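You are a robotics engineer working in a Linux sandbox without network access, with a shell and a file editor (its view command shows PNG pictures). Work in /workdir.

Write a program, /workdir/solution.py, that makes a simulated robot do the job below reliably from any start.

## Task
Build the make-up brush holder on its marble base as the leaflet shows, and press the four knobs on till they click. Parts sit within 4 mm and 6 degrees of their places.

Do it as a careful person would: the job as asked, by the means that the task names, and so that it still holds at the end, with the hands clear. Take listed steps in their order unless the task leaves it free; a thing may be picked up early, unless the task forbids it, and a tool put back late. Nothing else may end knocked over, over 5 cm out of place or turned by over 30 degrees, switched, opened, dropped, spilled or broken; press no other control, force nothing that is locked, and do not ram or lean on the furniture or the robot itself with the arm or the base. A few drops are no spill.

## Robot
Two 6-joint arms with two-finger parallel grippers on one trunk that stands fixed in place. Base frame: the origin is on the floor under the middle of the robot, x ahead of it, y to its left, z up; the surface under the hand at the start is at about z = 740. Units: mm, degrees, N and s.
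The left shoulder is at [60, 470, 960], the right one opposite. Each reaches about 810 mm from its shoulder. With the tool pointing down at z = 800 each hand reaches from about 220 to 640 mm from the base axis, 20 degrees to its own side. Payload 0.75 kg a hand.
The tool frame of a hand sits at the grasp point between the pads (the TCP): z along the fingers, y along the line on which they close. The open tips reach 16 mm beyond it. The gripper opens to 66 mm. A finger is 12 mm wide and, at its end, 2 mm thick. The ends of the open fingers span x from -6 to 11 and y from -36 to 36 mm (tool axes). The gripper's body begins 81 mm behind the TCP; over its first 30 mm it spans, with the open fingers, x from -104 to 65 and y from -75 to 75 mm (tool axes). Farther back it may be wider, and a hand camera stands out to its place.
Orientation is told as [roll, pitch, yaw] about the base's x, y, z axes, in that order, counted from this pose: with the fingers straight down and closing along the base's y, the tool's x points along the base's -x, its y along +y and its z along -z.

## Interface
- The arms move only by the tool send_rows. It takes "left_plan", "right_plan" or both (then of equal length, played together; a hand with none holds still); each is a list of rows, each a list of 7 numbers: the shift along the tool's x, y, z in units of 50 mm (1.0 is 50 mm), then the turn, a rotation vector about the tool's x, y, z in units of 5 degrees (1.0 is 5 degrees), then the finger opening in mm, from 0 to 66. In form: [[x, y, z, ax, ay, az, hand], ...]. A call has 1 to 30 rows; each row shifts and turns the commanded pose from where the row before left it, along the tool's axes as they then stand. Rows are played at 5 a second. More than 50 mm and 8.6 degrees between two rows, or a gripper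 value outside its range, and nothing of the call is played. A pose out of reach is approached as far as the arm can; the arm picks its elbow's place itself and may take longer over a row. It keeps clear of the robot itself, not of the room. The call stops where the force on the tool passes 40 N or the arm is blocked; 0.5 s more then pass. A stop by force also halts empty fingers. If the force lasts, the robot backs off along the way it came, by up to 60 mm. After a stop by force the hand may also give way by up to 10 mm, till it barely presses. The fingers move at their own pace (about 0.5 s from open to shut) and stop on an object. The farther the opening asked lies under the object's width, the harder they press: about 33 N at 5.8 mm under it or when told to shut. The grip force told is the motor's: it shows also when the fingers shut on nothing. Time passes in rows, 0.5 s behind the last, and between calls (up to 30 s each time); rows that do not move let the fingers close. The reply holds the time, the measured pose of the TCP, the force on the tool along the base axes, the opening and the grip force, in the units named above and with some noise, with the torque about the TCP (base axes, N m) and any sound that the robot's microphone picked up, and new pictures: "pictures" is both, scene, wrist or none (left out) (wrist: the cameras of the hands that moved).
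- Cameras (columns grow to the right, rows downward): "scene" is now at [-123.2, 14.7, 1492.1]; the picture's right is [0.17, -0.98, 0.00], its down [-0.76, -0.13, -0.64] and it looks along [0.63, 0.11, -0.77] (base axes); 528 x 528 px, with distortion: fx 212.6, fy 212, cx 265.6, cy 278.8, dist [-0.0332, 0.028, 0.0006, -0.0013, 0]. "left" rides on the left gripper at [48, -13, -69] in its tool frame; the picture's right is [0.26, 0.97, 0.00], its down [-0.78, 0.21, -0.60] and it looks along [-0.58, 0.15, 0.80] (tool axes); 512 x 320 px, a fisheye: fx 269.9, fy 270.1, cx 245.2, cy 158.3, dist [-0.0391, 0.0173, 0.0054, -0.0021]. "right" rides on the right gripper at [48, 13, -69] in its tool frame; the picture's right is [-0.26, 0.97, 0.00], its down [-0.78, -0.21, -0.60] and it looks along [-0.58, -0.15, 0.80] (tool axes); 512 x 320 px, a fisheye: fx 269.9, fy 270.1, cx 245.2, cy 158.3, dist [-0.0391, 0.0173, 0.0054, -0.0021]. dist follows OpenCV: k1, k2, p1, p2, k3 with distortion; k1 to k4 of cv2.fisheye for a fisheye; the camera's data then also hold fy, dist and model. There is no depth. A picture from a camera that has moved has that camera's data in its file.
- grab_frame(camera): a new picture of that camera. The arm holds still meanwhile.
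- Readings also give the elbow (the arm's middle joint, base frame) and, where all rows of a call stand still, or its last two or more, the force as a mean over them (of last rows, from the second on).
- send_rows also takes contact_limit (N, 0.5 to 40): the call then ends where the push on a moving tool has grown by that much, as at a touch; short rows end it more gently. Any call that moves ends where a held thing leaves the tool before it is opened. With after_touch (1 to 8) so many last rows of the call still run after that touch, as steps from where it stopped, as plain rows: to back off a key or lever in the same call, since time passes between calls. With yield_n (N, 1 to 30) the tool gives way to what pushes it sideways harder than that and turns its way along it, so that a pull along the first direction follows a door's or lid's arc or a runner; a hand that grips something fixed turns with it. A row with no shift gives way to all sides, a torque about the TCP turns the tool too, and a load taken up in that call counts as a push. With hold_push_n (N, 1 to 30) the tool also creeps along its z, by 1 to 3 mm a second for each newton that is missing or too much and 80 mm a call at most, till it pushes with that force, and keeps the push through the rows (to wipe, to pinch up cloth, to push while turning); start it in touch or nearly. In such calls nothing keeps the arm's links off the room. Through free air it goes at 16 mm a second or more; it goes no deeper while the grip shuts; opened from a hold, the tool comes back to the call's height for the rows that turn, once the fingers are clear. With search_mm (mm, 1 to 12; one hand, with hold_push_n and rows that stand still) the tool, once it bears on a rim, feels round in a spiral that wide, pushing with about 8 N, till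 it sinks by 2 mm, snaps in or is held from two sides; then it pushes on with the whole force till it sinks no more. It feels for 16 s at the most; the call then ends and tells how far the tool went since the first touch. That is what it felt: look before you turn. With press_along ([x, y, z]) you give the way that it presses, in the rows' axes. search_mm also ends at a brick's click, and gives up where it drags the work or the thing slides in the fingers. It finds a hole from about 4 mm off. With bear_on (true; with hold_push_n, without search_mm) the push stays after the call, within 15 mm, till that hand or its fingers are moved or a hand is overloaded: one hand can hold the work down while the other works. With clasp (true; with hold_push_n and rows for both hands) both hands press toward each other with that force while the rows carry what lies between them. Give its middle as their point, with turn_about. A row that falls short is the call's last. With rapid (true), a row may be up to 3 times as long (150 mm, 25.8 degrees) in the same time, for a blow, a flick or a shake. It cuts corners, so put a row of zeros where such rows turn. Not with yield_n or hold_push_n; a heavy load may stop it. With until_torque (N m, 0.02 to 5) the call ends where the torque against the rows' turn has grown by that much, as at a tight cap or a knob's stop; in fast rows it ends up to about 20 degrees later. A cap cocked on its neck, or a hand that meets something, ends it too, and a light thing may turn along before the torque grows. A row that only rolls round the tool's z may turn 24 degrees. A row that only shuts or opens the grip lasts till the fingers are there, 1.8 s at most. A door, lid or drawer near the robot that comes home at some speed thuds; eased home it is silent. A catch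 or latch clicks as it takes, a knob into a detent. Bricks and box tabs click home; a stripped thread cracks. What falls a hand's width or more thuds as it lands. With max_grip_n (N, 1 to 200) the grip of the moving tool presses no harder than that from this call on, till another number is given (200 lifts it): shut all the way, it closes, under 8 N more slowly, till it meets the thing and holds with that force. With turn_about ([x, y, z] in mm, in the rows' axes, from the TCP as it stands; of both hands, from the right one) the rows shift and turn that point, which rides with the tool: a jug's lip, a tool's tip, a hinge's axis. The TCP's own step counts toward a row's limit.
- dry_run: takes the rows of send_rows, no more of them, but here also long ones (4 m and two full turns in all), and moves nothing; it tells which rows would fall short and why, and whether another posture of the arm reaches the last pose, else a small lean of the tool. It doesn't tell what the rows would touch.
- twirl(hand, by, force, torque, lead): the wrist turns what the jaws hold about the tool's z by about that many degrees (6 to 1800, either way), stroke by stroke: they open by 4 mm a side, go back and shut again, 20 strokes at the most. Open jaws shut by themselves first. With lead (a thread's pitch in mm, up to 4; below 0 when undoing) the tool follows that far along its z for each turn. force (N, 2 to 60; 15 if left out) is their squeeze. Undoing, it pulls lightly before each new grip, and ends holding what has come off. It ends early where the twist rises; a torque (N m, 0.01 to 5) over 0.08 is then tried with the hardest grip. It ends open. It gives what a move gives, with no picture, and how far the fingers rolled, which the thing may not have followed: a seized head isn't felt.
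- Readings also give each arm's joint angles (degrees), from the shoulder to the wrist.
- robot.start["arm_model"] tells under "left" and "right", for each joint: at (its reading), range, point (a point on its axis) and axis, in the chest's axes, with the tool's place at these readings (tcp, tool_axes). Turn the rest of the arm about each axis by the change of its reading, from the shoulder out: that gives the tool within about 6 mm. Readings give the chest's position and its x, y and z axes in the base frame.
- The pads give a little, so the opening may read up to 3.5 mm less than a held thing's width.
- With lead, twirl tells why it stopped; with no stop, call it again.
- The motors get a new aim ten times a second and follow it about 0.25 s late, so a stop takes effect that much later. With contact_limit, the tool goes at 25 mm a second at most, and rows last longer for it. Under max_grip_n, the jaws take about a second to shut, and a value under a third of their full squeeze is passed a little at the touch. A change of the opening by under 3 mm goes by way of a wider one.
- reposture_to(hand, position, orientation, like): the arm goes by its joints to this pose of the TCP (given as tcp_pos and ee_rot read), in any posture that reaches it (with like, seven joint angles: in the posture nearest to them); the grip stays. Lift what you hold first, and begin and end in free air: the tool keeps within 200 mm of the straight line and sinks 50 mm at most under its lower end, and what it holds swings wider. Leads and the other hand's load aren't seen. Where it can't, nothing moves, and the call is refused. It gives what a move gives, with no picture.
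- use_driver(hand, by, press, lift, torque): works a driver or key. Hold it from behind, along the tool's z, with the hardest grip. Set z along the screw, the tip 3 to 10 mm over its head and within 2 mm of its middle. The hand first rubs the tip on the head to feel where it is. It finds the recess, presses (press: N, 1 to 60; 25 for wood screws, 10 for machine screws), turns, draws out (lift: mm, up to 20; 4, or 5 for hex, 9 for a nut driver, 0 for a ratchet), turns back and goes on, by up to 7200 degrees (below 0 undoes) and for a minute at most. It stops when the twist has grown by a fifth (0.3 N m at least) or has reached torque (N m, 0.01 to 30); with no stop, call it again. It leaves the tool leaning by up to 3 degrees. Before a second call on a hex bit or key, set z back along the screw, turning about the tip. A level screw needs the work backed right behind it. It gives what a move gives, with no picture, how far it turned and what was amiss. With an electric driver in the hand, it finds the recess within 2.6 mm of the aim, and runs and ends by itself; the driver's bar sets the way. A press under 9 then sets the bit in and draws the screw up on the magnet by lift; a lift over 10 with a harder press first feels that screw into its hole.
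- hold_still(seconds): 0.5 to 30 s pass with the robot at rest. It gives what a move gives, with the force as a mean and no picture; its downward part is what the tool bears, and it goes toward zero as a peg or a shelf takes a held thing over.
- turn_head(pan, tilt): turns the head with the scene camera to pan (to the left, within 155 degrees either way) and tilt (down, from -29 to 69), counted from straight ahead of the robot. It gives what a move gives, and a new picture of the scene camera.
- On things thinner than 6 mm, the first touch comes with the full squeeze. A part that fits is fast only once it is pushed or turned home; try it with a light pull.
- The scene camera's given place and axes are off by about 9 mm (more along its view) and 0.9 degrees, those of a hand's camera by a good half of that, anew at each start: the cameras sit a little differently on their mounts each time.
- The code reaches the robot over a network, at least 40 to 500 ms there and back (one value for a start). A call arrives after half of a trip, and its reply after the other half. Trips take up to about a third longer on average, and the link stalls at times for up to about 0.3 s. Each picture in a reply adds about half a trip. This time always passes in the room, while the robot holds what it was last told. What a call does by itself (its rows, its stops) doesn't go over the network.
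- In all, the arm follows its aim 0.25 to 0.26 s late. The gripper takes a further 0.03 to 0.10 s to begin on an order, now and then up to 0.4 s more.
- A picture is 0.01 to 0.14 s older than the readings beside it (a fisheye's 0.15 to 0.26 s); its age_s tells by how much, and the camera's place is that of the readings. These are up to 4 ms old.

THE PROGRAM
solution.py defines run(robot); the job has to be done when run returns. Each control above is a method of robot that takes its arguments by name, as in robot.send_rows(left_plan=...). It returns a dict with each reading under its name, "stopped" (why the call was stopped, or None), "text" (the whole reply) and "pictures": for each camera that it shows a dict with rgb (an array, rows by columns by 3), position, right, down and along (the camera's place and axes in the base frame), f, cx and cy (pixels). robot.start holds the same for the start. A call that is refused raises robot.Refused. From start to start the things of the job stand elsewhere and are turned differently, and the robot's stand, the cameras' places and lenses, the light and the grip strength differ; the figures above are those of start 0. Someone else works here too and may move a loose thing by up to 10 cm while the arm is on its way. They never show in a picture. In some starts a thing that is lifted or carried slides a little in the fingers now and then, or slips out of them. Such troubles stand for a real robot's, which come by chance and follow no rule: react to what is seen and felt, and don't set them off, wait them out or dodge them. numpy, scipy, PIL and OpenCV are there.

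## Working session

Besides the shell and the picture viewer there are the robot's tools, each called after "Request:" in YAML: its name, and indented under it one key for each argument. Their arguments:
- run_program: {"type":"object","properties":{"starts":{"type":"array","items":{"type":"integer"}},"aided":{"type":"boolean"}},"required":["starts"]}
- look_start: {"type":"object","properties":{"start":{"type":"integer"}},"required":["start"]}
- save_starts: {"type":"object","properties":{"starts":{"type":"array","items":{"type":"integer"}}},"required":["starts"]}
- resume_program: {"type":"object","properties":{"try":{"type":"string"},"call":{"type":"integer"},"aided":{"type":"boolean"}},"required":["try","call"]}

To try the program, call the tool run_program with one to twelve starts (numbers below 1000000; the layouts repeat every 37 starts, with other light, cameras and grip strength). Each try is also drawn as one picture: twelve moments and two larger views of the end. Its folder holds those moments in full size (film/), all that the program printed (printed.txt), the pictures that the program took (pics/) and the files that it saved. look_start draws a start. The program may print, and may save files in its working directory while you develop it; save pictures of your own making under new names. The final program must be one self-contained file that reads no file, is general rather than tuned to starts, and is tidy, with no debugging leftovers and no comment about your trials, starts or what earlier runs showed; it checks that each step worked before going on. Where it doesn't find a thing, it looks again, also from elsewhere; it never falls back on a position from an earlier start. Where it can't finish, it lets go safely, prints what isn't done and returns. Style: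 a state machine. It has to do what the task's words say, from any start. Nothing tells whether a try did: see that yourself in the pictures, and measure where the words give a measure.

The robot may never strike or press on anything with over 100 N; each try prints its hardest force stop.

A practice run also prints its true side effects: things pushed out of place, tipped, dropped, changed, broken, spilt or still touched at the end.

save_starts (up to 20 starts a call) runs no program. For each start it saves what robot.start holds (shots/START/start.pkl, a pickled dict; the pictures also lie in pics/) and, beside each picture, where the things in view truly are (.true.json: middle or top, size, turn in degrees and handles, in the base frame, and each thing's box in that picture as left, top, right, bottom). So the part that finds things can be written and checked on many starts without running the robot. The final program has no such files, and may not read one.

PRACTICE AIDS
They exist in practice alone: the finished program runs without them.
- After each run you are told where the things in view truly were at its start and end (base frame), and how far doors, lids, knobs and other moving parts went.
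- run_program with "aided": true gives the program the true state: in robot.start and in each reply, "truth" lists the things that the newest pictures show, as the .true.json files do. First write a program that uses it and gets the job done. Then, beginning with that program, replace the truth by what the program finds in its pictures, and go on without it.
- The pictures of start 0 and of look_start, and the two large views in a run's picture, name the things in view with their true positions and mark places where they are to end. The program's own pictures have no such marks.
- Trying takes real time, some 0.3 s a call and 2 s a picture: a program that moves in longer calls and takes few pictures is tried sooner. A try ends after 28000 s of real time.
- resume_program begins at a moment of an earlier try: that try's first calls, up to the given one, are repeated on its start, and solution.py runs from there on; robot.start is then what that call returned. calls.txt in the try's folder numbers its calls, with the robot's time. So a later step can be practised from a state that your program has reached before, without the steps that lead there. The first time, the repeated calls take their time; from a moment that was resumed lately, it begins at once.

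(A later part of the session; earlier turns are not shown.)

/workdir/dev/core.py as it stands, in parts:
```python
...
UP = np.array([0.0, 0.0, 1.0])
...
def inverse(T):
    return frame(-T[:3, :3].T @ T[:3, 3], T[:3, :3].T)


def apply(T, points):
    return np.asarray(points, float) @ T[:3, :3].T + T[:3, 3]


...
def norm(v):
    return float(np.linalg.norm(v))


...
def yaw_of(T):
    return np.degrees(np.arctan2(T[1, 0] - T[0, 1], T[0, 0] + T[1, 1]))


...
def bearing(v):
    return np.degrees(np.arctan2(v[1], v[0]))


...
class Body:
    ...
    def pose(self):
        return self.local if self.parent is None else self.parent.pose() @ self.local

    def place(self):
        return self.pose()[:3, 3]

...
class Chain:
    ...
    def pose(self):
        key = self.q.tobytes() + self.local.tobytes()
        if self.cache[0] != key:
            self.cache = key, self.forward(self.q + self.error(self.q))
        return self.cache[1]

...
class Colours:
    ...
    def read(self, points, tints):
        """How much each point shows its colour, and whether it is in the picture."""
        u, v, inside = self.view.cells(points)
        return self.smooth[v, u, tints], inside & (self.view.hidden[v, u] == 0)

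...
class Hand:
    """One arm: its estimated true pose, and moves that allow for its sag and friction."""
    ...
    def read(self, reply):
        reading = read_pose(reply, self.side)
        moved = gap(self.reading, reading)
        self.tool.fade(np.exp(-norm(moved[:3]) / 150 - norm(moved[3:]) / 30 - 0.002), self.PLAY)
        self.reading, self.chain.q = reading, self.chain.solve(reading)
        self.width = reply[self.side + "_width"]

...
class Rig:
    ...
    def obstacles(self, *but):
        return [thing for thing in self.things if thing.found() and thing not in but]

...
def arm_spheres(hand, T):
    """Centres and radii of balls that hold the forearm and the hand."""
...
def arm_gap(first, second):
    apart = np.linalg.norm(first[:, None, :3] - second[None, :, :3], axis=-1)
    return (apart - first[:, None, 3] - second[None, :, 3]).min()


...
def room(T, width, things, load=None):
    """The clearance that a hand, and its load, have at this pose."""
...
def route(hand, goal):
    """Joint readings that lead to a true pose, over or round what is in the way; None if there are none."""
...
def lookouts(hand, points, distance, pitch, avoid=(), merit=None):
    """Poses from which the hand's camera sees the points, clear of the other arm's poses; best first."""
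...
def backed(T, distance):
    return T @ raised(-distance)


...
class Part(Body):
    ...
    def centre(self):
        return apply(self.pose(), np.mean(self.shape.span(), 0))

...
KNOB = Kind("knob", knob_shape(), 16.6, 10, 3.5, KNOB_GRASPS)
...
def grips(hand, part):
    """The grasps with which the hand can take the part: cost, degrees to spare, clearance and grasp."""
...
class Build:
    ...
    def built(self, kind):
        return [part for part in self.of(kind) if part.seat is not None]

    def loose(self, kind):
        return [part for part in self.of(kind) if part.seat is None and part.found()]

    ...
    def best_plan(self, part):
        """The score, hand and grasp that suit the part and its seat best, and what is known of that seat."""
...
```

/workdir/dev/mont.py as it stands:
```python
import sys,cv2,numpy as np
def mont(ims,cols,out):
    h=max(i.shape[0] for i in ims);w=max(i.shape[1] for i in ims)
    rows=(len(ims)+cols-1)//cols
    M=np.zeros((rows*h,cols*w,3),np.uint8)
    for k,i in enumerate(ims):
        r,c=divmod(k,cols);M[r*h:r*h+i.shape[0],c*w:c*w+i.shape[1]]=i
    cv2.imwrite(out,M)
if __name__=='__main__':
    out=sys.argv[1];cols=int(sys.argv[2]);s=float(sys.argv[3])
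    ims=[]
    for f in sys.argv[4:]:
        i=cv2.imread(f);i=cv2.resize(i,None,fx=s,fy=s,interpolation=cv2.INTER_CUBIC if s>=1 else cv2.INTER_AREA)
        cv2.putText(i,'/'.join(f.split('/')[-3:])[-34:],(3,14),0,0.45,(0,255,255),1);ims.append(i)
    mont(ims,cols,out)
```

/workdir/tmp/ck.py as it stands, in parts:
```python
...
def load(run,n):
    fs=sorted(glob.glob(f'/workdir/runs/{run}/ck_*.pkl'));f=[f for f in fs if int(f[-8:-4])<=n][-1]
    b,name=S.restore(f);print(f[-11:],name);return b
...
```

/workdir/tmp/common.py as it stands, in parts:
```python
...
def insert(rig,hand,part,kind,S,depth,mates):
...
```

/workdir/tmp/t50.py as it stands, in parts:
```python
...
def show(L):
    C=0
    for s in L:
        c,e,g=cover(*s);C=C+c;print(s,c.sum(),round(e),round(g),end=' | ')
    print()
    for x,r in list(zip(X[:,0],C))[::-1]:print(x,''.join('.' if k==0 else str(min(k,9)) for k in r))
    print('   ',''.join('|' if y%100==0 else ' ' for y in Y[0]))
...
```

```bash
cd /workdir/tmp && cat > t51.py <<'E'
from ck import *
run='027_start130'
b=load(run,457);L={e['n']:e for e in pickle.load(open(f'/workdir/runs/{run}/log.pkl','rb'))}
h=b.rig.left
for n in (454,455,456,457):
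    if n in L:
        T=L[n]['pose']['left'];print(n,T[:3,3],L[n]['reply']['left_ft_force'],len(L[n]['args'].get('left_plan',[])),[ (k.name,apply(inverse(T),k.centre()+8*UP)) for k in b.built(KNOB)],round(room(T,32,b.rig.obstacles(b.part)),1))
print(b.base.place(),yaw_of(b.base.pose()),[k.place() for k in b.built(KNOB)])
b=load(run,447)
for hand in b.rig.hands:
    k=min(b.loose(KNOB),key=lambda k:norm(k.place()[:2]-(442,40)))
    O=list(grips(hand,k));print(hand.side,len(O),sorted([(round(c),round(s),round(f,1)) for c,s,f,g in O],key=lambda t:-t[2])[:8])
p=b.best_plan(k);print(p[0],p[2].side);G=k.pose()@p[3];print(G[:3,:3],G[:3,3],[round(room(backed(G,x),32,b.rig.obstacles(k)),1) for x in (0,10,25,50)])
E
python t51.py; cd ..; ls runs/027_start130/film | head -20; grep -n "^45[5-8]\|^ *45[5-8]" runs/027_start130/calls.txt | cut -c1-200
```

```text
ck_0457.pkl recover
454 [441.7  57.7 788.5] [-8.3, 8.2, 7.7] 1 [('knob', array([  37.4,  -70.8, -101.5]))] 5.3
455 [441.8  58.1 788.3] [-7.5, 5.8, 7.5] 1 [('knob', array([  37.2,  -71. , -101.4]))] 5.2
456 [441.   58.4 787.8] [-9.0, 8.7, 9.3] 1 [('knob', array([  36.9,  -70.6, -101.3]))] 5.1
457 [456.5  47.7 790.6] [7.2, -6.0, 0.8] 5 [('knob', array([  46.9,  -81.6, -107.6]))] 4.7
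[323.4  68.5 756.5] -169.10176145794932 [array([358.1, 121. , 848.1])]
ck_0447.pkl fetch
left 30 [(2, 6, np.float64(5.5)), (4, 3, np.float64(4.9)), (4, 11, np.float64(4.9)), (5, 11, np.float64(4.5)), (6, 9, np.float64(4.2)), (6, 17, np.float64(4.2)), (7, 7, np.float64(4.0)), (7, 16, np.float64(4.0))]
right 5 [(4, 4, np.float64(4.9)), (5, 6, np.float64(4.5)), (6, 14, np.float64(4.2)), (5, 13, np.float64(1.8)), (7, 13, np.float64(-0.5))]
6.497384785905601 left
[[-0.2  1.   0.1]
 [ 0.9  0.2 -0.4]
 [-0.4  0.  -0.9]] [441.7  44.2 759.2] [np.float64(0.8), np.float64(-0.3), np.float64(-0.3), np.float64(12.3)]
00_0s.png
01_36s.png
02_72s.png
03_95s.png
04_137s.png
05_201s.png
06_281s.png
07_385s.png
08_531s.png
09_629s.png
10_738s.png
11_861s.png
455:455 687.3 s send_rows
456:456 688.2 s send_rows
457:457 689.9 s send_rows
458:458 690.7 s send_rows
```

```bash
cd /workdir && cat runs/02[3-7]_*/log.txt | grep -o "HEARD.* STOP" | sort | uniq -c; for d in runs/02[5-7]_*; do s=$(grep -o "HEARD.* STOP" $d/log.txt | grep -o snap | wc -l); p=$(grep -o "HEARD.* STOP" $d/log.txt | grep -o pop | wc -l); echo -n "$(basename $d):$s-$p "; done; echo; grep -n "TROUBLE\|study\|pick knob" -A1 runs/027_start34/log.txt | grep -v "^--" | cut -c1-250 | tail -n 22
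```

```text
      8 HEARD None STOP
      2 HEARD pop STOP
      1 HEARD pop, pop STOP
    179 HEARD snap STOP
      2 HEARD thud STOP
025_start114:0-0 025_start74:4-0 025_start75:4-0 025_start76:4-0 025_start77:4-0 025_start78:4-0 025_start79:4-0 025_start80:4-0 025_start81:4-0 025_start83:0-0 025_start87:4-0 025_start93:4-0 026_start114:4-0 026_start118:4-0 026_start119:4-0 026_start120:4-0 026_start121:4-0 026_start122:4-0 026_start123:4-0 026_start125:0-0 026_start127:4-0 026_start128:4-0 026_start130:4-0 026_start83:4-0 027_start125:4-0 027_start130:4-1 027_start148:4-0 027_start149:4-0 027_start152:4-0 027_start154:0-0 027_start163:4-0 027_start32:3-0 027_start33:4-0 027_start34:0-0 027_start35:4-0 027_start36:3-0 
383:[502 796s] study True [ 294.7 -149.   749.5] lean 0 69
384-[502 796s] == survey
387:[502 796s] pick knob left [ 294.7 -149.   741.5] lean 0 tilt 32
388-       v149 knob #7 l:0.34/9 l!0.24/11 l!0.30/9 l!0.29/9 l:0.43/9 l:0.54/9;
389:[505 801s] TROUBLE Toppled('the knob may lie on its side')
390-[505 801s] == recover
391:[505 801s] == study
392-       v150 knob #2 r:0.52/8 r:0.49/8 r:0.39/10 r:0.58/7 r:0.53/8 r:0.57/7 r:0.40/8 r!0.18/9 r!0.29/8 r!0.36/8 r!0.39/10 r!0.30/10 r:0.43/8 r:0.42/8 r!0.33/8 r!0.35/10 r!0.33/8 r!0.36/8 r!0.35/8 r!0.35/8 r!0.36/8 r!0.34/10 r:0.50/8 r!0.31/8 r!0.3
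393:[512 813s] study True [ 294.8 -149.   749.4] lean 0 52
394-[512 813s] == survey
397:[512 813s] pick knob left [ 294.8 -149.   741.4] lean 0 tilt 32
398-       v153 knob #7 l:0.35/8 l!0.24/13 l!0.27/9 l!0.30/9 l:0.41/9 l:0.52/9;
399:[515 819s] TROUBLE Toppled('the knob may lie on its side')
400-[515 819s] == recover
401:[515 819s] == study
402-       v154 knob #2 r:0.42/9 r:0.55/8 r:0.40/8 r:0.59/7 r:0.59/7 r:0.44/8 r:0.41/9 r:0.41/8 r!0.26/7 r!0.37/8 r!0.32/8 r!0.32/8 r:0.42/7 r:0.45/8 r!0.26/9 r:0.45/7 r!0.33/10 r!0.31/9 r!0.32/8 r!0.32/8 r:0.48/8 r!0.38/8 r:0.45/10 r!0.37/8 r:0.45/8
403:[525 837s] study True [ 294.9 -148.7  749.3] lean 0 -111
404-[525 837s] == survey
407:[525 837s] pick knob left [ 294.9 -148.7  741.3] lean 0 tilt 32
408-       v157 knob  l:0.36/9 l!0.26/11 l!0.27/9 l!0.28/8 l!0.37/9 l:0.46/9; knob #7 l:0.33/9 l!0.18/14 l!0.27/9 l!0.26/9 l!0.36/8 l:0.45/9;
409:[532 849s] TROUBLE Toppled('the knob may lie on its side')
410-[532 849s] == give_up
```

```bash
cd /workdir/tmp && cat > t52.py <<'E'
from ck import *
run='027_start32'
b=load(run,700);L={e['n']:e for e in pickle.load(open(f'/workdir/runs/{run}/log.pkl','rb'))}
for n in range(720,731):
    if n in L:
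        e=L[n];P=e['pose'];print(n,e['name'],P['left'][:3,3],P['right'][:3,3],round(arm_gap(arm_spheres(b.rig.left,P['left']),arm_spheres(b.rig.right,P['right']))),[(k,len(v)) for k,v in e['args'].items() if 'plan' in k],e['reply']['left_ft_force'],e['reply']['right_ft_force'],round(e['reply']['t']))
print(L[729]['reply']['text'][:700])
for n in range(684,692):
    if n in L:
        e=L[n];P=e['pose'];print(n,e['name'],P['left'][:3,3],P['right'][:3,3],round(arm_gap(arm_spheres(b.rig.left,P['left']),arm_spheres(b.rig.right,P['right']))),[(k,len(v)) for k,v in e['args'].items() if 'plan' in k],e['reply']['left_ft_force'],e['reply']['right_ft_force'])
E
python t52.py
```

```text
ck_0700.pkl recover
720 send_rows [ 278.8  106.9 1020.3] [ 389.1 -429.5 1019.8] 378 [('right_plan', 9)] [-1.1, 1.7, -0.5] [10.1, 0.9, 2.5] 1107
721 send_rows [ 278.8  106.9 1020.3] [ 389.  -429.5 1019.6] 378 [('right_plan', 1)] [-1.7, 1.9, 0.2] [9.3, 1.6, 2.7] 1108
723 send_rows [ 278.8  106.8 1020.1] [ 330.7  -59.5 1020.2] 6 [('right_plan', 17)] [-0.9, 2.3, 0.3] [-7.6, -11.3, -5.0] 1112
724 send_rows [ 278.8  106.8 1020.1] [ 330.8  -59.4 1020.3] 6 [('right_plan', 1)] [-0.8, 1.7, 0.8] [-7.9, -11.3, -5.3] 1113
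726 send_rows [ 390.1  219.1 1019.6] [ 330.8  -59.4 1020.3] 110 [('left_plan', 7)] [9.6, -7.3, 1.4] [-5.9, -10.0, -4.4] 1116
727 send_rows [ 390.   219.2 1019.6] [ 330.9  -59.3 1020.3] 110 [('left_plan', 1)] [9.4, -6.6, 1.7] [-6.3, -9.6, -4.2] 1117
729 send_rows [ 347.4   81.8 1016.6] [ 332.6  -61.2 1020.2] -20 [('left_plan', 7)] [9.3, -12.4, 2.9] [-7.1, -9.4, -5.1] 1119
t: 1119.3
left_tcp_pos: [349.5, 71.6, 1014.5]
left_ee_rot: [1.3, -2.6, -25.5]
left_ft_force: [9.3, -12.4, 2.9]
left_ft_torque: [0.27, 0.06, -0.04]
left_width: 65.9
left_gripper_force: 0.1
left_joint angles: [55.0, 26.4, 0.0, 61.3, -2.4, 90.7, 29.4]
left_elbow: [166.9, 316.8, 1202.0]
right_tcp_pos: [333.8, -66.4, 1021.9]
right_ee_rot: [1.4, 1.9, 29.3]
right_ft_force: [-7.1, -9.4, -5.1]
right_ft_torque: [0.19, -0.23, -0.02]
right_width: 65.9
right_gripper_force: 0.0
right_joint angles: [55.0, 27.8, 0.0, 57.6, 2.1, 95.7, 25.8]
right_elbow: [169.7, -311.9, 1198.0]
left joints allow a turn about the tool's z of: [200.0, -140.0]
chest position: [-0.1, 0.0, 959.9]
chest axes: [[1.0, 0.0, 0.0], [0.0
684 send_rows [ 280.2  106.5 1021.7] [ 331.2  -59.2 1020.4] 5 [('right_plan', 17)] [-0.9, 3.2, -0.7] [-8.3, -11.7, -4.9]
685 send_rows [ 280.2  106.5 1021.7] [ 331.3  -59.2 1020.5] 5 [('right_plan', 1)] [-1.5, 3.3, -1.6] [-8.2, -11.5, -5.2]
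687 send_rows [ 389.5  219.8 1019.8] [ 331.3  -59.1 1020.5] 110 [('left_plan', 7)] [10.3, -6.9, 2.0] [-6.3, -10.1, -3.7]
688 send_rows [ 389.5  219.9 1019.8] [ 331.3  -59.1 1020.5] 110 [('left_plan', 1)] [8.8, -7.8, 2.0] [-6.2, -8.5, -2.7]
690 send_rows [ 353.    77.  1021.8] [ 336.7  -64.3 1020.5] -24 [('left_plan', 7)] [-4.3, 22.2, -5.4] [-4.6, -12.8, -1.4]
691 send_rows [ 353.5   76.7 1021.8] [ 337.1  -64.6 1020.5] -24 [('left_plan', 1)] [-4.0, 21.0, -3.2] [-3.8, -12.4, -0.8]
```

```bash
cd /workdir && cat tmp/crop.py | head -20; python - <<'E'
import sys;sys.path.insert(0,'dev')
from mont import mont
import cv2
mont([cv2.imread(f'runs/027_start34/v{n:03d}.jpg')[300:640,380:780] for n in (149,150,151,152,153,154,157,158)],4,'tmp/m.png')
E
grep -n "TROUBLE\|study\|pick knob" -A1 runs/027_start34/log.txt | grep -v "^--" | cut -c1-150 | head -n 40 | tail -n 26
```

```text
# crop.py out run scale half v1 v2 ... : crops round the green overlay
import sys,cv2,numpy as np;sys.path.insert(0,'/workdir/dev');from mont import mont
out,run,s,h=sys.argv[1],sys.argv[2],float(sys.argv[3]),int(sys.argv[4]);ims=[]
for v in sys.argv[5:]:
    i=cv2.imread(f'/workdir/runs/{run}/v{int(v):03d}.jpg');g=(i[...,1].astype(int)-i[...,2]>90)&(i[...,1].astype(int)-i[...,0]>90)
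    y,x=np.median(np.argwhere(g),0).astype(int) if g.any() else (400,512)
    c=np.pad(i,((h,h),(h,h),(0,0)))[y:y+2*h,x:x+2*h];c=cv2.resize(c,None,fx=s,fy=s,interpolation=cv2.INTER_CUBIC);cv2.putText(c,v,(3,14),0,.5,(0,255,255),1);ims.append(c)
mont(ims,max(1,int(1500/(2*h*s))),out)
351:[461 719s] == study
352-       v134 knob #2 r:0.56/8 r:0.52/8 r:0.42/10 r:0.63/7 r:0.58/8 r:0.59/7 r!0.36/8 r!0.29/8 r!0.28/8 r!0.40/8 r:0.41/10 r!0.32/8 r:0.42/9 r:0.41/
353:[470 732s] study True [ 294.3 -149.2  748.7] lean 0 -111
354-[470 732s] == survey
357:[470 732s] pick knob left [ 294.3 -149.2  740.7] lean 0 tilt 32
358-       v137 knob #7 l:0.36/8 l!0.21/11 l!0.28/9 l!0.31/9 l:0.46/9 l:0.50/9;
359:[473 737s] TROUBLE Toppled('the knob may lie on its side')
360-[473 737s] == recover
361:[473 737s] == study
362-       v138 knob #2 r:0.40/9 r!0.30/7 r:0.37/8 r:0.56/7 r:0.49/8 r:0.57/7 r!0.31/9 r!0.26/8 r!0.36/8 r!0.30/9 r:0.42/8 r!0.27/7 r!0.34/7 r!0.35/8 
363:[481 755s] study True [ 294.7 -149.4  749.3] lean 0 -119
364-[481 755s] == survey
367:[481 755s] pick knob left [ 294.7 -149.4  741.3] lean 0 tilt 32
368-       v141 knob #7 l:0.40/9 l!0.26/14 l!0.30/9 l!0.31/9 l:0.43/9 l:0.54/9;
369:[484 760s] TROUBLE Toppled('the knob may lie on its side')
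370-[484 760s] == recover
371:[484 760s] == study
372-       v142 knob #2 r:0.53/8 r:0.47/8 r:0.39/10 r:0.55/7 r:0.56/8 r:0.56/7 r:0.41/8 r!0.16/8 r!0.25/8 r!0.30/7 r!0.37/8 r!0.29/9 r:0.44/9 r!0.38/8
373:[491 772s] study True [ 294.2 -148.9  749.2] lean 0 51
374-[491 772s] == survey
377:[491 772s] pick knob left [ 294.2 -148.9  741.2] lean 0 tilt 32
378-       v145 knob #6 l:0.35/9 l!0.23/11 l!0.27/9 l!0.28/8 l:0.43/9 l:0.53/9;
379:[494 778s] TROUBLE Toppled('the knob may lie on its side')
380-[494 778s] == recover
381:[494 778s] == study
382-       v146 knob #2 r:0.36/9 r:0.38/7 r:0.50/8 r:0.55/7 r:0.48/8 r:0.60/7 r!0.29/9 r!0.22/8 r:0.40/8 r!0.30/10 r:0.40/7 r!0.28/8 r!0.31/8 r!0.35/7
```

View /workdir/tmp/m.png

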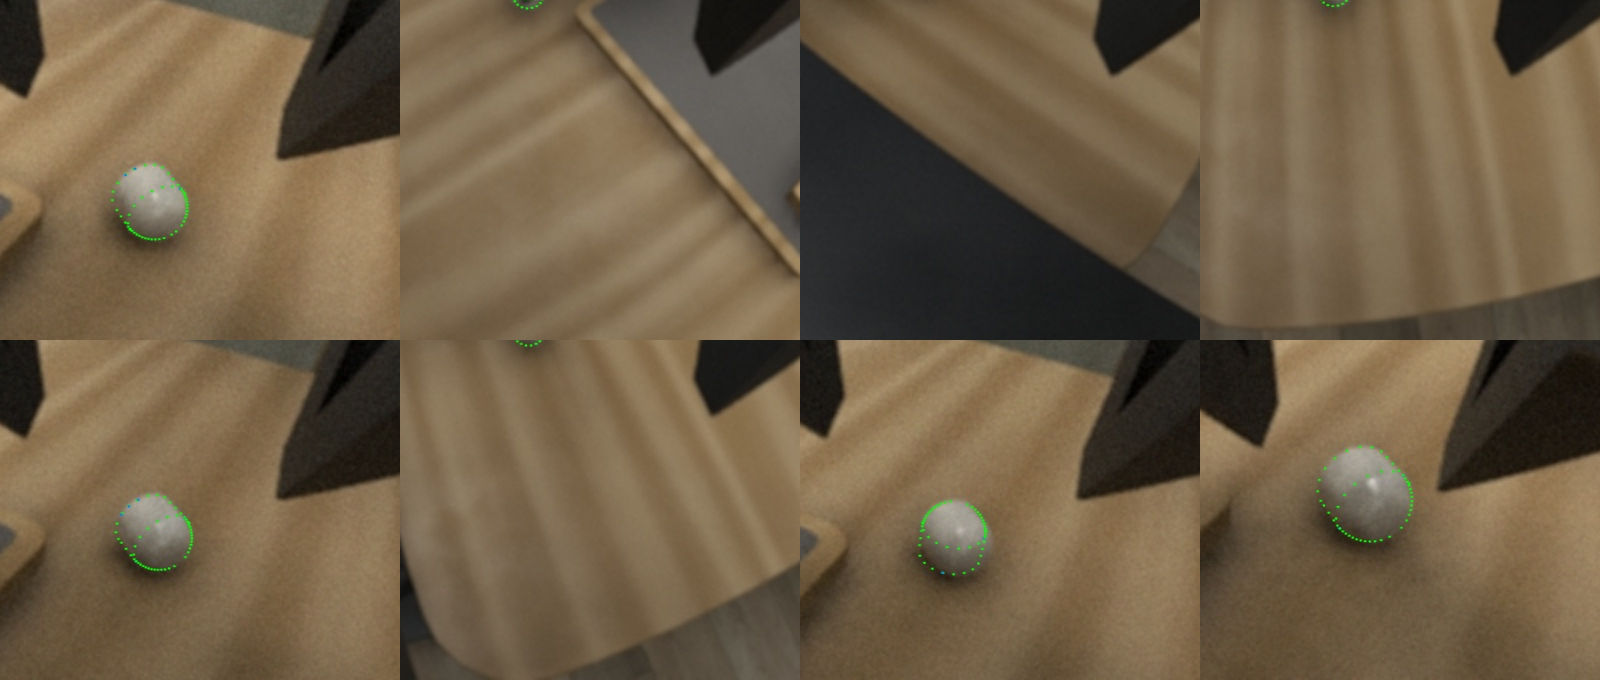

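```bash
cd /workdir && python tmp/crop.py tmp/m.png 027_start34 3.5 60 149 150 151 152 154 155 156 157; grep -n "knob" runs/027_start34/log.txt | head -14 | cut -c1-200
```

```text
7:[11 12s] note_knobs
9:[14 16s] note_knobs [ 299. -148.] [385. 228.]
11:[23 26s] note_knobs [ 299. -148.] [385. 228.]
12:[26 29s] note_knobs [ 299. -148.] [385. 228.]
14:[26 29s] pick knob left [385.4 228.5 740. ] lean 0 tilt 0
15:       v4 knob  l:0.68/4 l!0.39/12 l!0.39/13 l:0.45/12 l:0.42/12 l:0.46/9; knob  l:0.78/6;
16:[41 52s] restage knob [518.  375.2 740. ] 0
21:[61 89s] note_knobs [ 299. -148.] [518. 375.]
337:[443 678s] pick knob left [ 299.1 -148.   740. ] lean 0 tilt 32
338:       v129 knob #7 l!0.25/9 l!0.17/13 l!0.24/10 l!0.25/8 l!0.23/9 l:0.43/9;
339:[448 691s] TROUBLE Toppled('the knob may lie on its side')
342:       v130 knob #2 r:0.39/10 r:0.32/8 r:0.60/8 r:0.57/7 r:0.48/8 r:0.64/7 r!0.28/9 r!0.21/7 r!0.37/8 r!0.28/9 r!0.34/7 r!0.39/7 r!0.33/8 r!0.33/8 r:0.47/8 r!0.34/8 r!0.31/9 r!0.38/10 r!0.32/8 r:0
347:[458 712s] pick knob left [ 294.7 -149.7  740.8] lean 0 tilt 32
348:       v133 knob #6 l:0.35/8 l!0.22/12 l!0.29/9 l!0.26/9 l:0.43/9 l:0.50/8;
```

View /workdir/tmp/m.png

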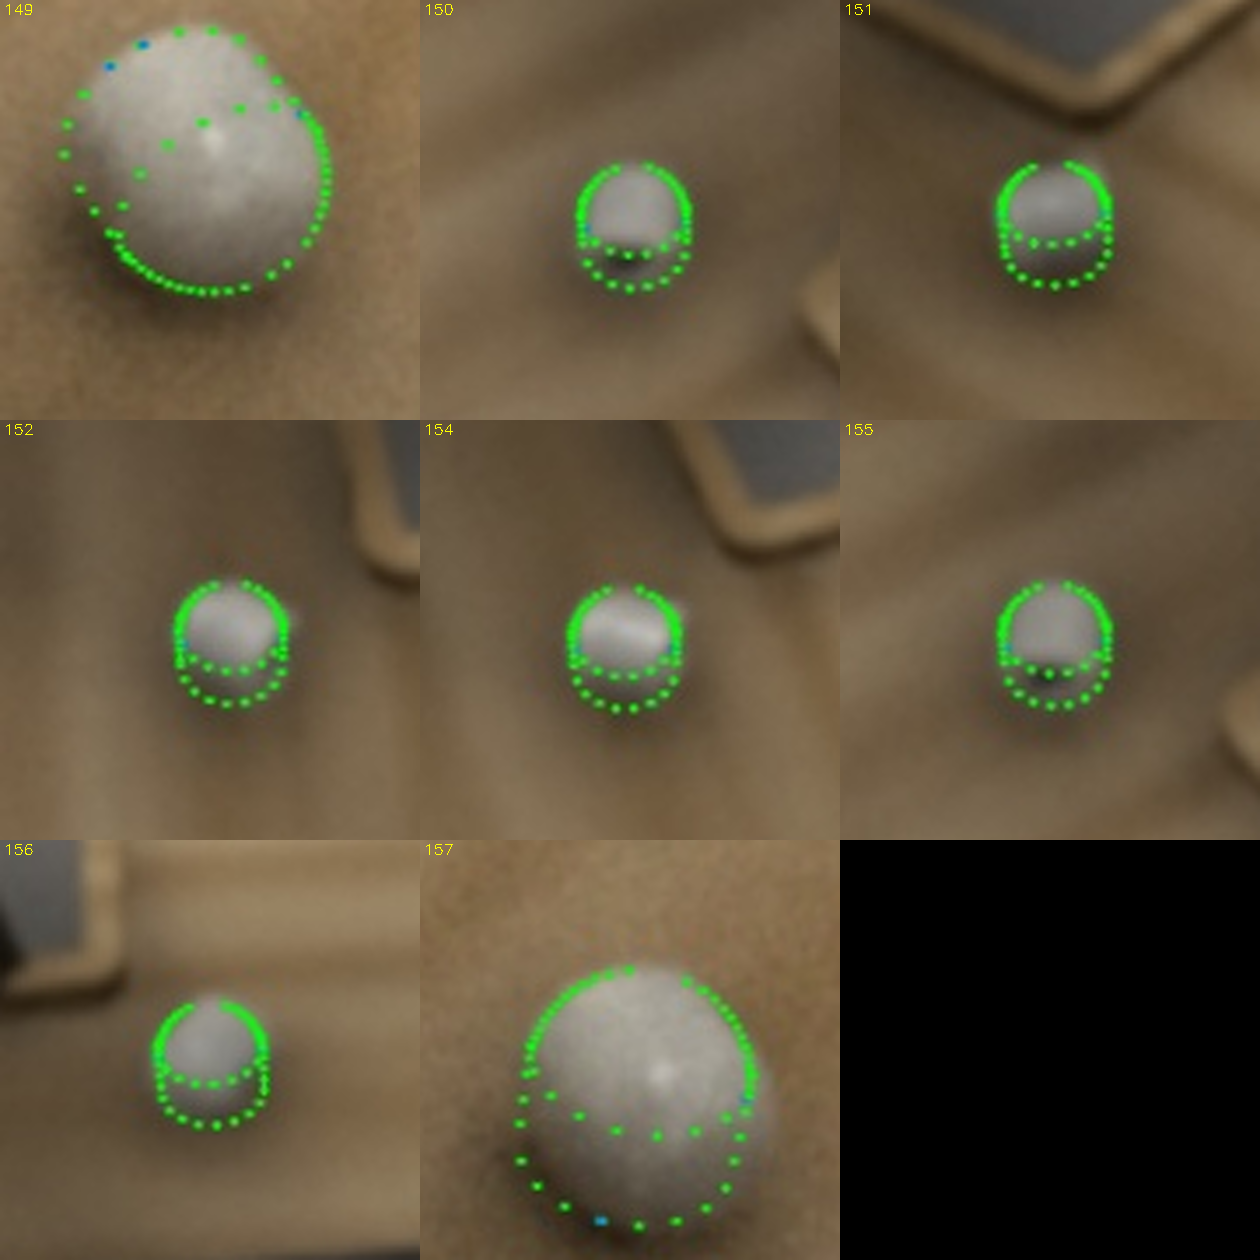

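Request:
save_starts:
  starts: [32,33,34,35,36,69,70,71,72,73,106,107,108,109,110]

```text
shots/32: start.pkl, pics/000_scene.true.json, pics/000_right.true.json, pics/000_left.true.json
shots/33: start.pkl, pics/000_scene.true.json, pics/000_right.true.json, pics/000_left.true.json
shots/34: start.pkl, pics/000_scene.true.json, pics/000_right.true.json, pics/000_left.true.json
shots/35: start.pkl, pics/000_scene.true.json, pics/000_right.true.json, pics/000_left.true.json
shots/36: start.pkl, pics/000_scene.true.json, pics/000_right.true.json, pics/000_left.true.json
shots/69: start.pkl, pics/000_scene.true.json, pics/000_right.true.json, pics/000_left.true.json
shots/70: start.pkl, pics/000_scene.true.json, pics/000_right.true.json, pics/000_left.true.json
shots/71: start.pkl, pics/000_scene.true.json, pics/000_right.true.json, pics/000_left.true.json
shots/72: start.pkl, pics/000_scene.true.json, pics/000_right.true.json, pics/000_left.true.json
shots/73: start.pkl, pics/000_scene.true.json, pics/000_right.true.json, pics/000_left.true.json
shots/106: start.pkl, pics/000_scene.true.json, pics/000_right.true.json, pics/000_left.true.json
shots/107: start.pkl, pics/000_scene.true.json, pics/000_right.true.json, pics/000_left.true.json
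shots/108: start.pkl, pics/000_scene.true.json, pics/000_right.true.json, pics/000_left.true.json
shots/109: start.pkl, pics/000_scene.true.json, pics/000_right.true.json, pics/000_left.true.json
shots/110: start.pkl, pics/000_scene.true.json, pics/000_right.true.json, pics/000_left.true.json
```

```bash
cd /workdir && python - <<'E'
import json,glob,os,numpy as np
for d in sorted(glob.glob('shots/*'),key=lambda s:int(s.split('/')[1])):
    ks={}
    for f in glob.glob(d+'/pics/*.true.json'):
        J=json.load(open(f))
        items=J if isinstance(J,list) else J.get('things',J)
        for it in items:
            if 'knob' in it.get('name',''):ks[tuple(int(v) for v in it['centre'])]=it
    print(d[6:],[(k,v.get('tilt'),v.get('yaw')) for k,v in ks.items() if v.get('tilt')], len(ks),end=' | ')
E
echo; grep -c "study True.*lean 90" runs/02[3-7]_*/log.txt | grep -v ":0"; grep -c "Toppled" runs/02[3-7]_*/log.txt | grep -v ":0" | tr '\n' ' '
```

```text
0 [] 4 | 1 [] 4 | 2 [] 3 | 3 [((573, -41, 749), 90, 112.0)] 4 | 4 [] 3 | 5 [] 3 | 6 [] 4 | 7 [] 4 | 8 [] 4 | 9 [] 3 | 10 [] 4 | 11 [] 2 | 12 [] 3 | 13 [] 4 | 14 [] 3 | 15 [] 4 | 16 [] 3 | 17 [] 4 | 18 [] 4 | 19 [] 4 | 32 [((425, -258, 749), 90, 177.0)] 4 | 33 [] 4 | 34 [((289, -153, 749), 90, -130.0)] 4 | 35 [] 4 | 36 [] 4 | 69 [((425, -258, 749), 90, 177.0)] 4 | 70 [] 4 | 71 [((289, -153, 749), 90, -130.0)] 4 | 72 [] 3 | 73 [] 4 | 106 [((425, -258, 749), 90, 177.0)] 3 | 107 [] 4 | 108 [((289, -153, 749), 90, -130.0)] 4 | 109 [] 3 | 110 [] 3 | 
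runs/023_start10/log.txt:2
runs/023_start18/log.txt:2
runs/023_start8/log.txt:4
runs/024_start40/log.txt:4
runs/024_start43/log.txt:1
runs/025_start77/log.txt:1
runs/026_start114/log.txt:1
runs/027_start32/log.txt:1
runs/023_start12/log.txt:2 runs/023_start18/log.txt:1 runs/023_start6/log.txt:1 runs/024_start40/log.txt:4 runs/024_start43/log.txt:1 runs/024_start47/log.txt:1 runs/024_start51/log.txt:1 runs/025_start114/log.txt:1 runs/025_start77/log.txt:1 runs/025_start80/log.txt:1 runs/025_start93/log.txt:1 runs/026_start114/log.txt:2 runs/026_start121/log.txt:1 runs/026_start122/log.txt:1 runs/026_start130/log.txt:1 runs/026_start83/log.txt:1 runs/027_start125/log.txt:1 runs/027_start130/log.txt:1 runs/027_start154/log.txt:1 runs/027_start32/log.txt:1 runs/027_start34/log.txt:8 
```

```bash
cd /workdir/tmp && cat > t53.py <<'E'
from ck import *
import re
for run in sorted(glob.glob('/workdir/runs/02[4-7]_*')):
    txt=open(run+'/log.txt').read().split('\n');L=None
    for i,l in enumerate(txt):
        m=re.match(r'\[(\d+) \d+s\] study (\w+) \[(.*)\] lean (\d+) (-?\d+)',l)
        if m:
            L=L or {e['n']:e for e in pickle.load(open(run+'/log.pkl','rb'))}
            n=int(m[1]);c=np.array(m[3].split(),float)
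            ns=[k for k in L if k<=n and L[k]['args'].get('pictures')=='wrist'][-3:];out=[]
            for k in ns:
                s=[a[:-5] for a in L[k]['args'] if 'plan' in a][0];e=(L[k]['pose'][s]@Hand.MOUNTS[s])[:3,3]-c
                out.append((s[0],round(norm(e)),round(bearing(e)),round(np.degrees(np.arcsin(e[2]/norm(e))))))
            print(run[14:],n,c.round(),m[4],m[5],out)
b=load('027_start34',505);k=b.part;h=b.rig.right;c=k.centre()
for T in itertools.islice(lookouts(h,c[None],120,55),14):
    e=(T@h.camera.local)[:3,3]-c;print(round(norm(e)),round(bearing(e)),round(np.degrees(np.arcsin(e[2]/norm(e)))),round(room(T,66,b.rig.obstacles())),route(h,T) is not None,end=' | ')
E
python t53.py; grep -n "refused" ../runs/027_start34/log.txt | head -5
```

```text
024_start40 29 [294. 110. 745.] 1 90 [('l', 143, 119, 55), ('l', 185, -119, 55), ('l', 145, 42, 56)]
024_start40 500 [574. -42. 748.] 90 42 [('r', 201, -150, 46), ('r', 202, -119, 45), ('r', 203, -135, 45)]
024_start40 542 [574. -42. 748.] 90 41 [('r', 200, -149, 45), ('r', 201, -119, 45), ('r', 203, -135, 46)]
024_start40 557 [574. -42. 748.] 90 42 [('r', 201, -149, 45), ('r', 201, -119, 45), ('r', 203, -135, 45)]
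024_start40 572 [573. -42. 748.] 90 41 [('r', 199, -149, 44), ('r', 201, -120, 45), ('r', 203, -135, 45)]
024_start43 451 [ 279. -242.  748.] 90 -95 [('r', 159, -99, 52), ('r', 154, 107, 66), ('r', 126, -147, 72)]
024_start47 448 [ 523. -275.  758.] 1 90 [('r', 140, -169, 52), ('r', 142, -66, 52), ('r', 180, 83, 53)]
024_start50 595 [ 343. -244.  749.] 0 -2 [('r', 141, -152, 52), ('r', 142, 133, 53), ('r', 182, -48, 52)]
024_start51 505 [ 326. -266.  748.] 1 90 [('r', 117, -159, 63), ('r', 148, -48, 54), ('r', 150, 102, 54)]
025_start114 38 [288. 112. 749.] 0 -10 [('l', 125, 104, 55), ('l', 155, -166, 55), ('l', 124, 59, 56)]
025_start77 486 [571. -42. 748.] 90 21 [('r', 175, -152, 45), ('r', 227, -106, 45), ('r', 175, -136, 46)]
025_start80 41 [266.  34. 750.] 0 -93 [('l', 147, 68, 57), ('l', 144, -141, 66), ('l', 147, 22, 58)]
025_start87 632 [ 689. -287.  750.] 0 39 [('r', 155, -170, 42), ('r', 196, -125, 44), ('r', 155, -156, 41)]
025_start87 699 [ 694. -285.  751.] 0 26 [('r', 157, -170, 43), ('r', 196, 161, 43), ('r', 247, -171, 53)]
025_start93 563 [ 523. -295.  751.] 0 156 [('r', 137, -158, 54), ('r', 140, -66, 54), ('r', 179, 79, 55)]
026_start114 38 [286. 111. 749.] 0 179 [('l', 126, 104, 55), ('l', 156, -167, 55), ('l', 124, 58, 57)]
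026_start114 471 [570. -43. 749.] 90 20 [('r', 193, -149, 45), ('r', 192, -119, 45), ('r', 194, -135, 45)]
026_start121 454 [ 524. -275.  758.] 0 90 [('r', 143, -173, 56), ('r', 140, -60, 56), ('r', 190, 86, 54)]
026_start122 503 [ 478. -338.  751.] 0 97 [('r', 111, -179, 63), ('r', 143, -72, 52), ('r', 111, 76, 64)]
026_start130 639 [ 522. -295.  751.] 0 111 [('r', 122, -125, 55), ('r', 151, 128, 54), ('r', 123, -64, 54)]
026_start83 442 [613.   1. 756.] 0 -155 [('l', 322, 146, 46), ('l', 322, 116, 45), ('l', 323, 131, 45)]
027_start125 51 [286. 105. 748.] 0 -11 [('l', 119, 136, 64), ('l', 150, 27, 55), ('l', 119, -118, 64)]
027_start130 536 [ 522. -295.  751.] 0 -112 [('r', 122, -142, 54), ('r', 150, 129, 55), ('r', 124, -64, 54)]
027_start154 39 [270.  30. 748.] 0 22 [('l', 148, 84, 52), ('l', 151, -156, 63), ('l', 152, 21, 55)]
027_start32 452 [ 426. -255.  748.] 90 -94 [('r', 142, -161, 55), ('r', 143, -57, 55), ('r', 179, 92, 55)]
027_start34 458 [ 295. -150.  749.] 0 57 [('r', 306, -94, 54), ('r', 310, -166, 44), ('r', 305, -33, 55)]
027_start34 470 [ 294. -149.  749.] 0 -111 [('r', 308, -48, 55), ('r', 308, -137, 44), ('r', 308, -94, 55)]
027_start34 481 [ 295. -149.  749.] 0 -119 [('r', 307, -94, 54), ('r', 308, -167, 44), ('r', 307, -32, 55)]
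027_start34 491 [ 294. -149.  749.] 0 51 [('r', 307, -33, 54), ('r', 308, -136, 44), ('r', 306, -94, 55)]
027_start34 502 [ 295. -149.  750.] 0 69 [('r', 306, -94, 55), ('r', 308, -167, 44), ('r', 305, -33, 55)]
027_start34 512 [ 295. -149.  749.] 0 52 [('r', 304, -33, 54), ('r', 306, -136, 45), ('r', 308, -94, 54)]
027_start34 525 [ 295. -149.  749.] 0 -111 [('r', 308, -108, 54), ('r', 307, -33, 55), ('r', 307, 179, 45)]
ck_0505.pkl recover
320 -33 54 40 True | 320 -48 54 40 True | 320 -63 54 40 True | 320 -78 54 40 True | 320 -93 54 40 True | 320 -97 64 40 True | 320 -82 64 40 True | 320 -46 45 40 True | 320 -61 45 40 True | 320 -67 64 40 True | 320 -76 45 40 True | 320 -136 45 40 True | 320 -91 45 40 True | 320 -121 45 40 True | 
```

```bash
cd /workdir && python - <<'E'
import json,glob,os,numpy as np
D=[]
for d in sorted(glob.glob('shots/*'),key=lambda s:int(s.split('/')[1]))[:25]:
    ks={};base=None
    for f in glob.glob(d+'/pics/*.true.json'):
        J=json.load(open(f))
        items=J if isinstance(J,list) else J.get('things',J)
        for it in items:
            if 'knob' in it['name']:ks[tuple(int(v) for v in it['centre'])]=it
            if 'base' in it['name']:base=it['centre']
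    if base:D+=[round(np.hypot(k[0]-base[0],k[1]-base[1])) for k in ks]
print(sorted(D)[:16])
E
cd tmp && cat > t54.py <<'E'
from t50 import *
L=[("left", 280, 330, 0, 0), ("left", 280, 110, 0, 0), ("right", 280, -330, 0, 0), ("right", 280, -110, 0, 0),
("right", 280, -90, 10, -15), ("right", 420, -130, 50, 0),("right", 430, -240, 0, 0), ("right", 390, -430, 20, 0),("right", 280, -280, -20, -15),
("left", 280, 90, -10, -15),("left", 420, 130, -50, 0), ("left", 430, 240, 0, 0), ("left", 390, 430, -20, 0)]
show(L)
E
python t54.py
```

```text
[109, 111, 123, 134, 134, 139, 141, 142, 142, 147, 147, 147, 150, 154, 154, 164]
ck_0026.pkl place_base
('left', 280, 330, 0, 0) 339 39 500 | ('left', 280, 110, 0, 0) 467 34 280 | ('right', 280, -330, 0, 0) 401 38 500 | ('right', 280, -110, 0, 0) 504 33 280 | ('right', 280, -90, 10, -15) 517 19 256 | ('right', 420, -130, 50, 0) 455 22 312 | ('right', 430, -240, 0, 0) 365 32 430 | ('right', 390, -430, 20, 0) 316 38 608 | ('right', 280, -280, -20, -15) 410 30 462 | ('left', 280, 90, -10, -15) 493 20 256 | ('left', 420, 130, -50, 0) 481 22 312 | ('left', 430, 240, 0, 0) 337 33 430 | ('left', 390, 430, -20, 0) 276 39 608 | 
720 22333333333321112212222222222211122223333333332222
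700 23333333333322222112222222222222222334443333332221
680 23333333333332322223343344444545332455555554333221
660 23344444444454443355566655444444655755555555554211
640 33444444446666443455566665555444555777555555555321
620 33344444666676444555566665555544566777775555554333
600 33344445666765535555556655555555467777777655544333
580 33334555566665544555556655566556566777776665544433
560 33334455565665544555556666666555566777776665443333
540 22234445556655655565566666665555556667766653333333
520 32223445545556665577777766665554545666766543333333
500 33333333445545566667777777766544445666455444333344
480 33333332234445555567776677765554444655454444444444
460 33333332233344555565776676555554443554434444444444
440 33333333223333444554453545433344434565334444444443
420 33333333332343344555666344433333333555344444444443
400 43333334432233334677766644434433344554444444444433
380 55544333333344455577777766754444444554333444433322
360 44443224444445555578777989965554444454322223345543
340 44333334333445555566798999876655555544333334455554
320 43333334443344555566777798877766545444334444444553
300 33333334444444444567766777777765555666444444444333
280 33333333333222222234432.33354555544444444444443332
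260 33333322232232223222221143333345555444333444433332
240 33322223333333233333322223333333355544333333433332
220 32222223333322333333322222333333333444333333322332
       |    |    |    |    |    |    |    |    |    | 
```

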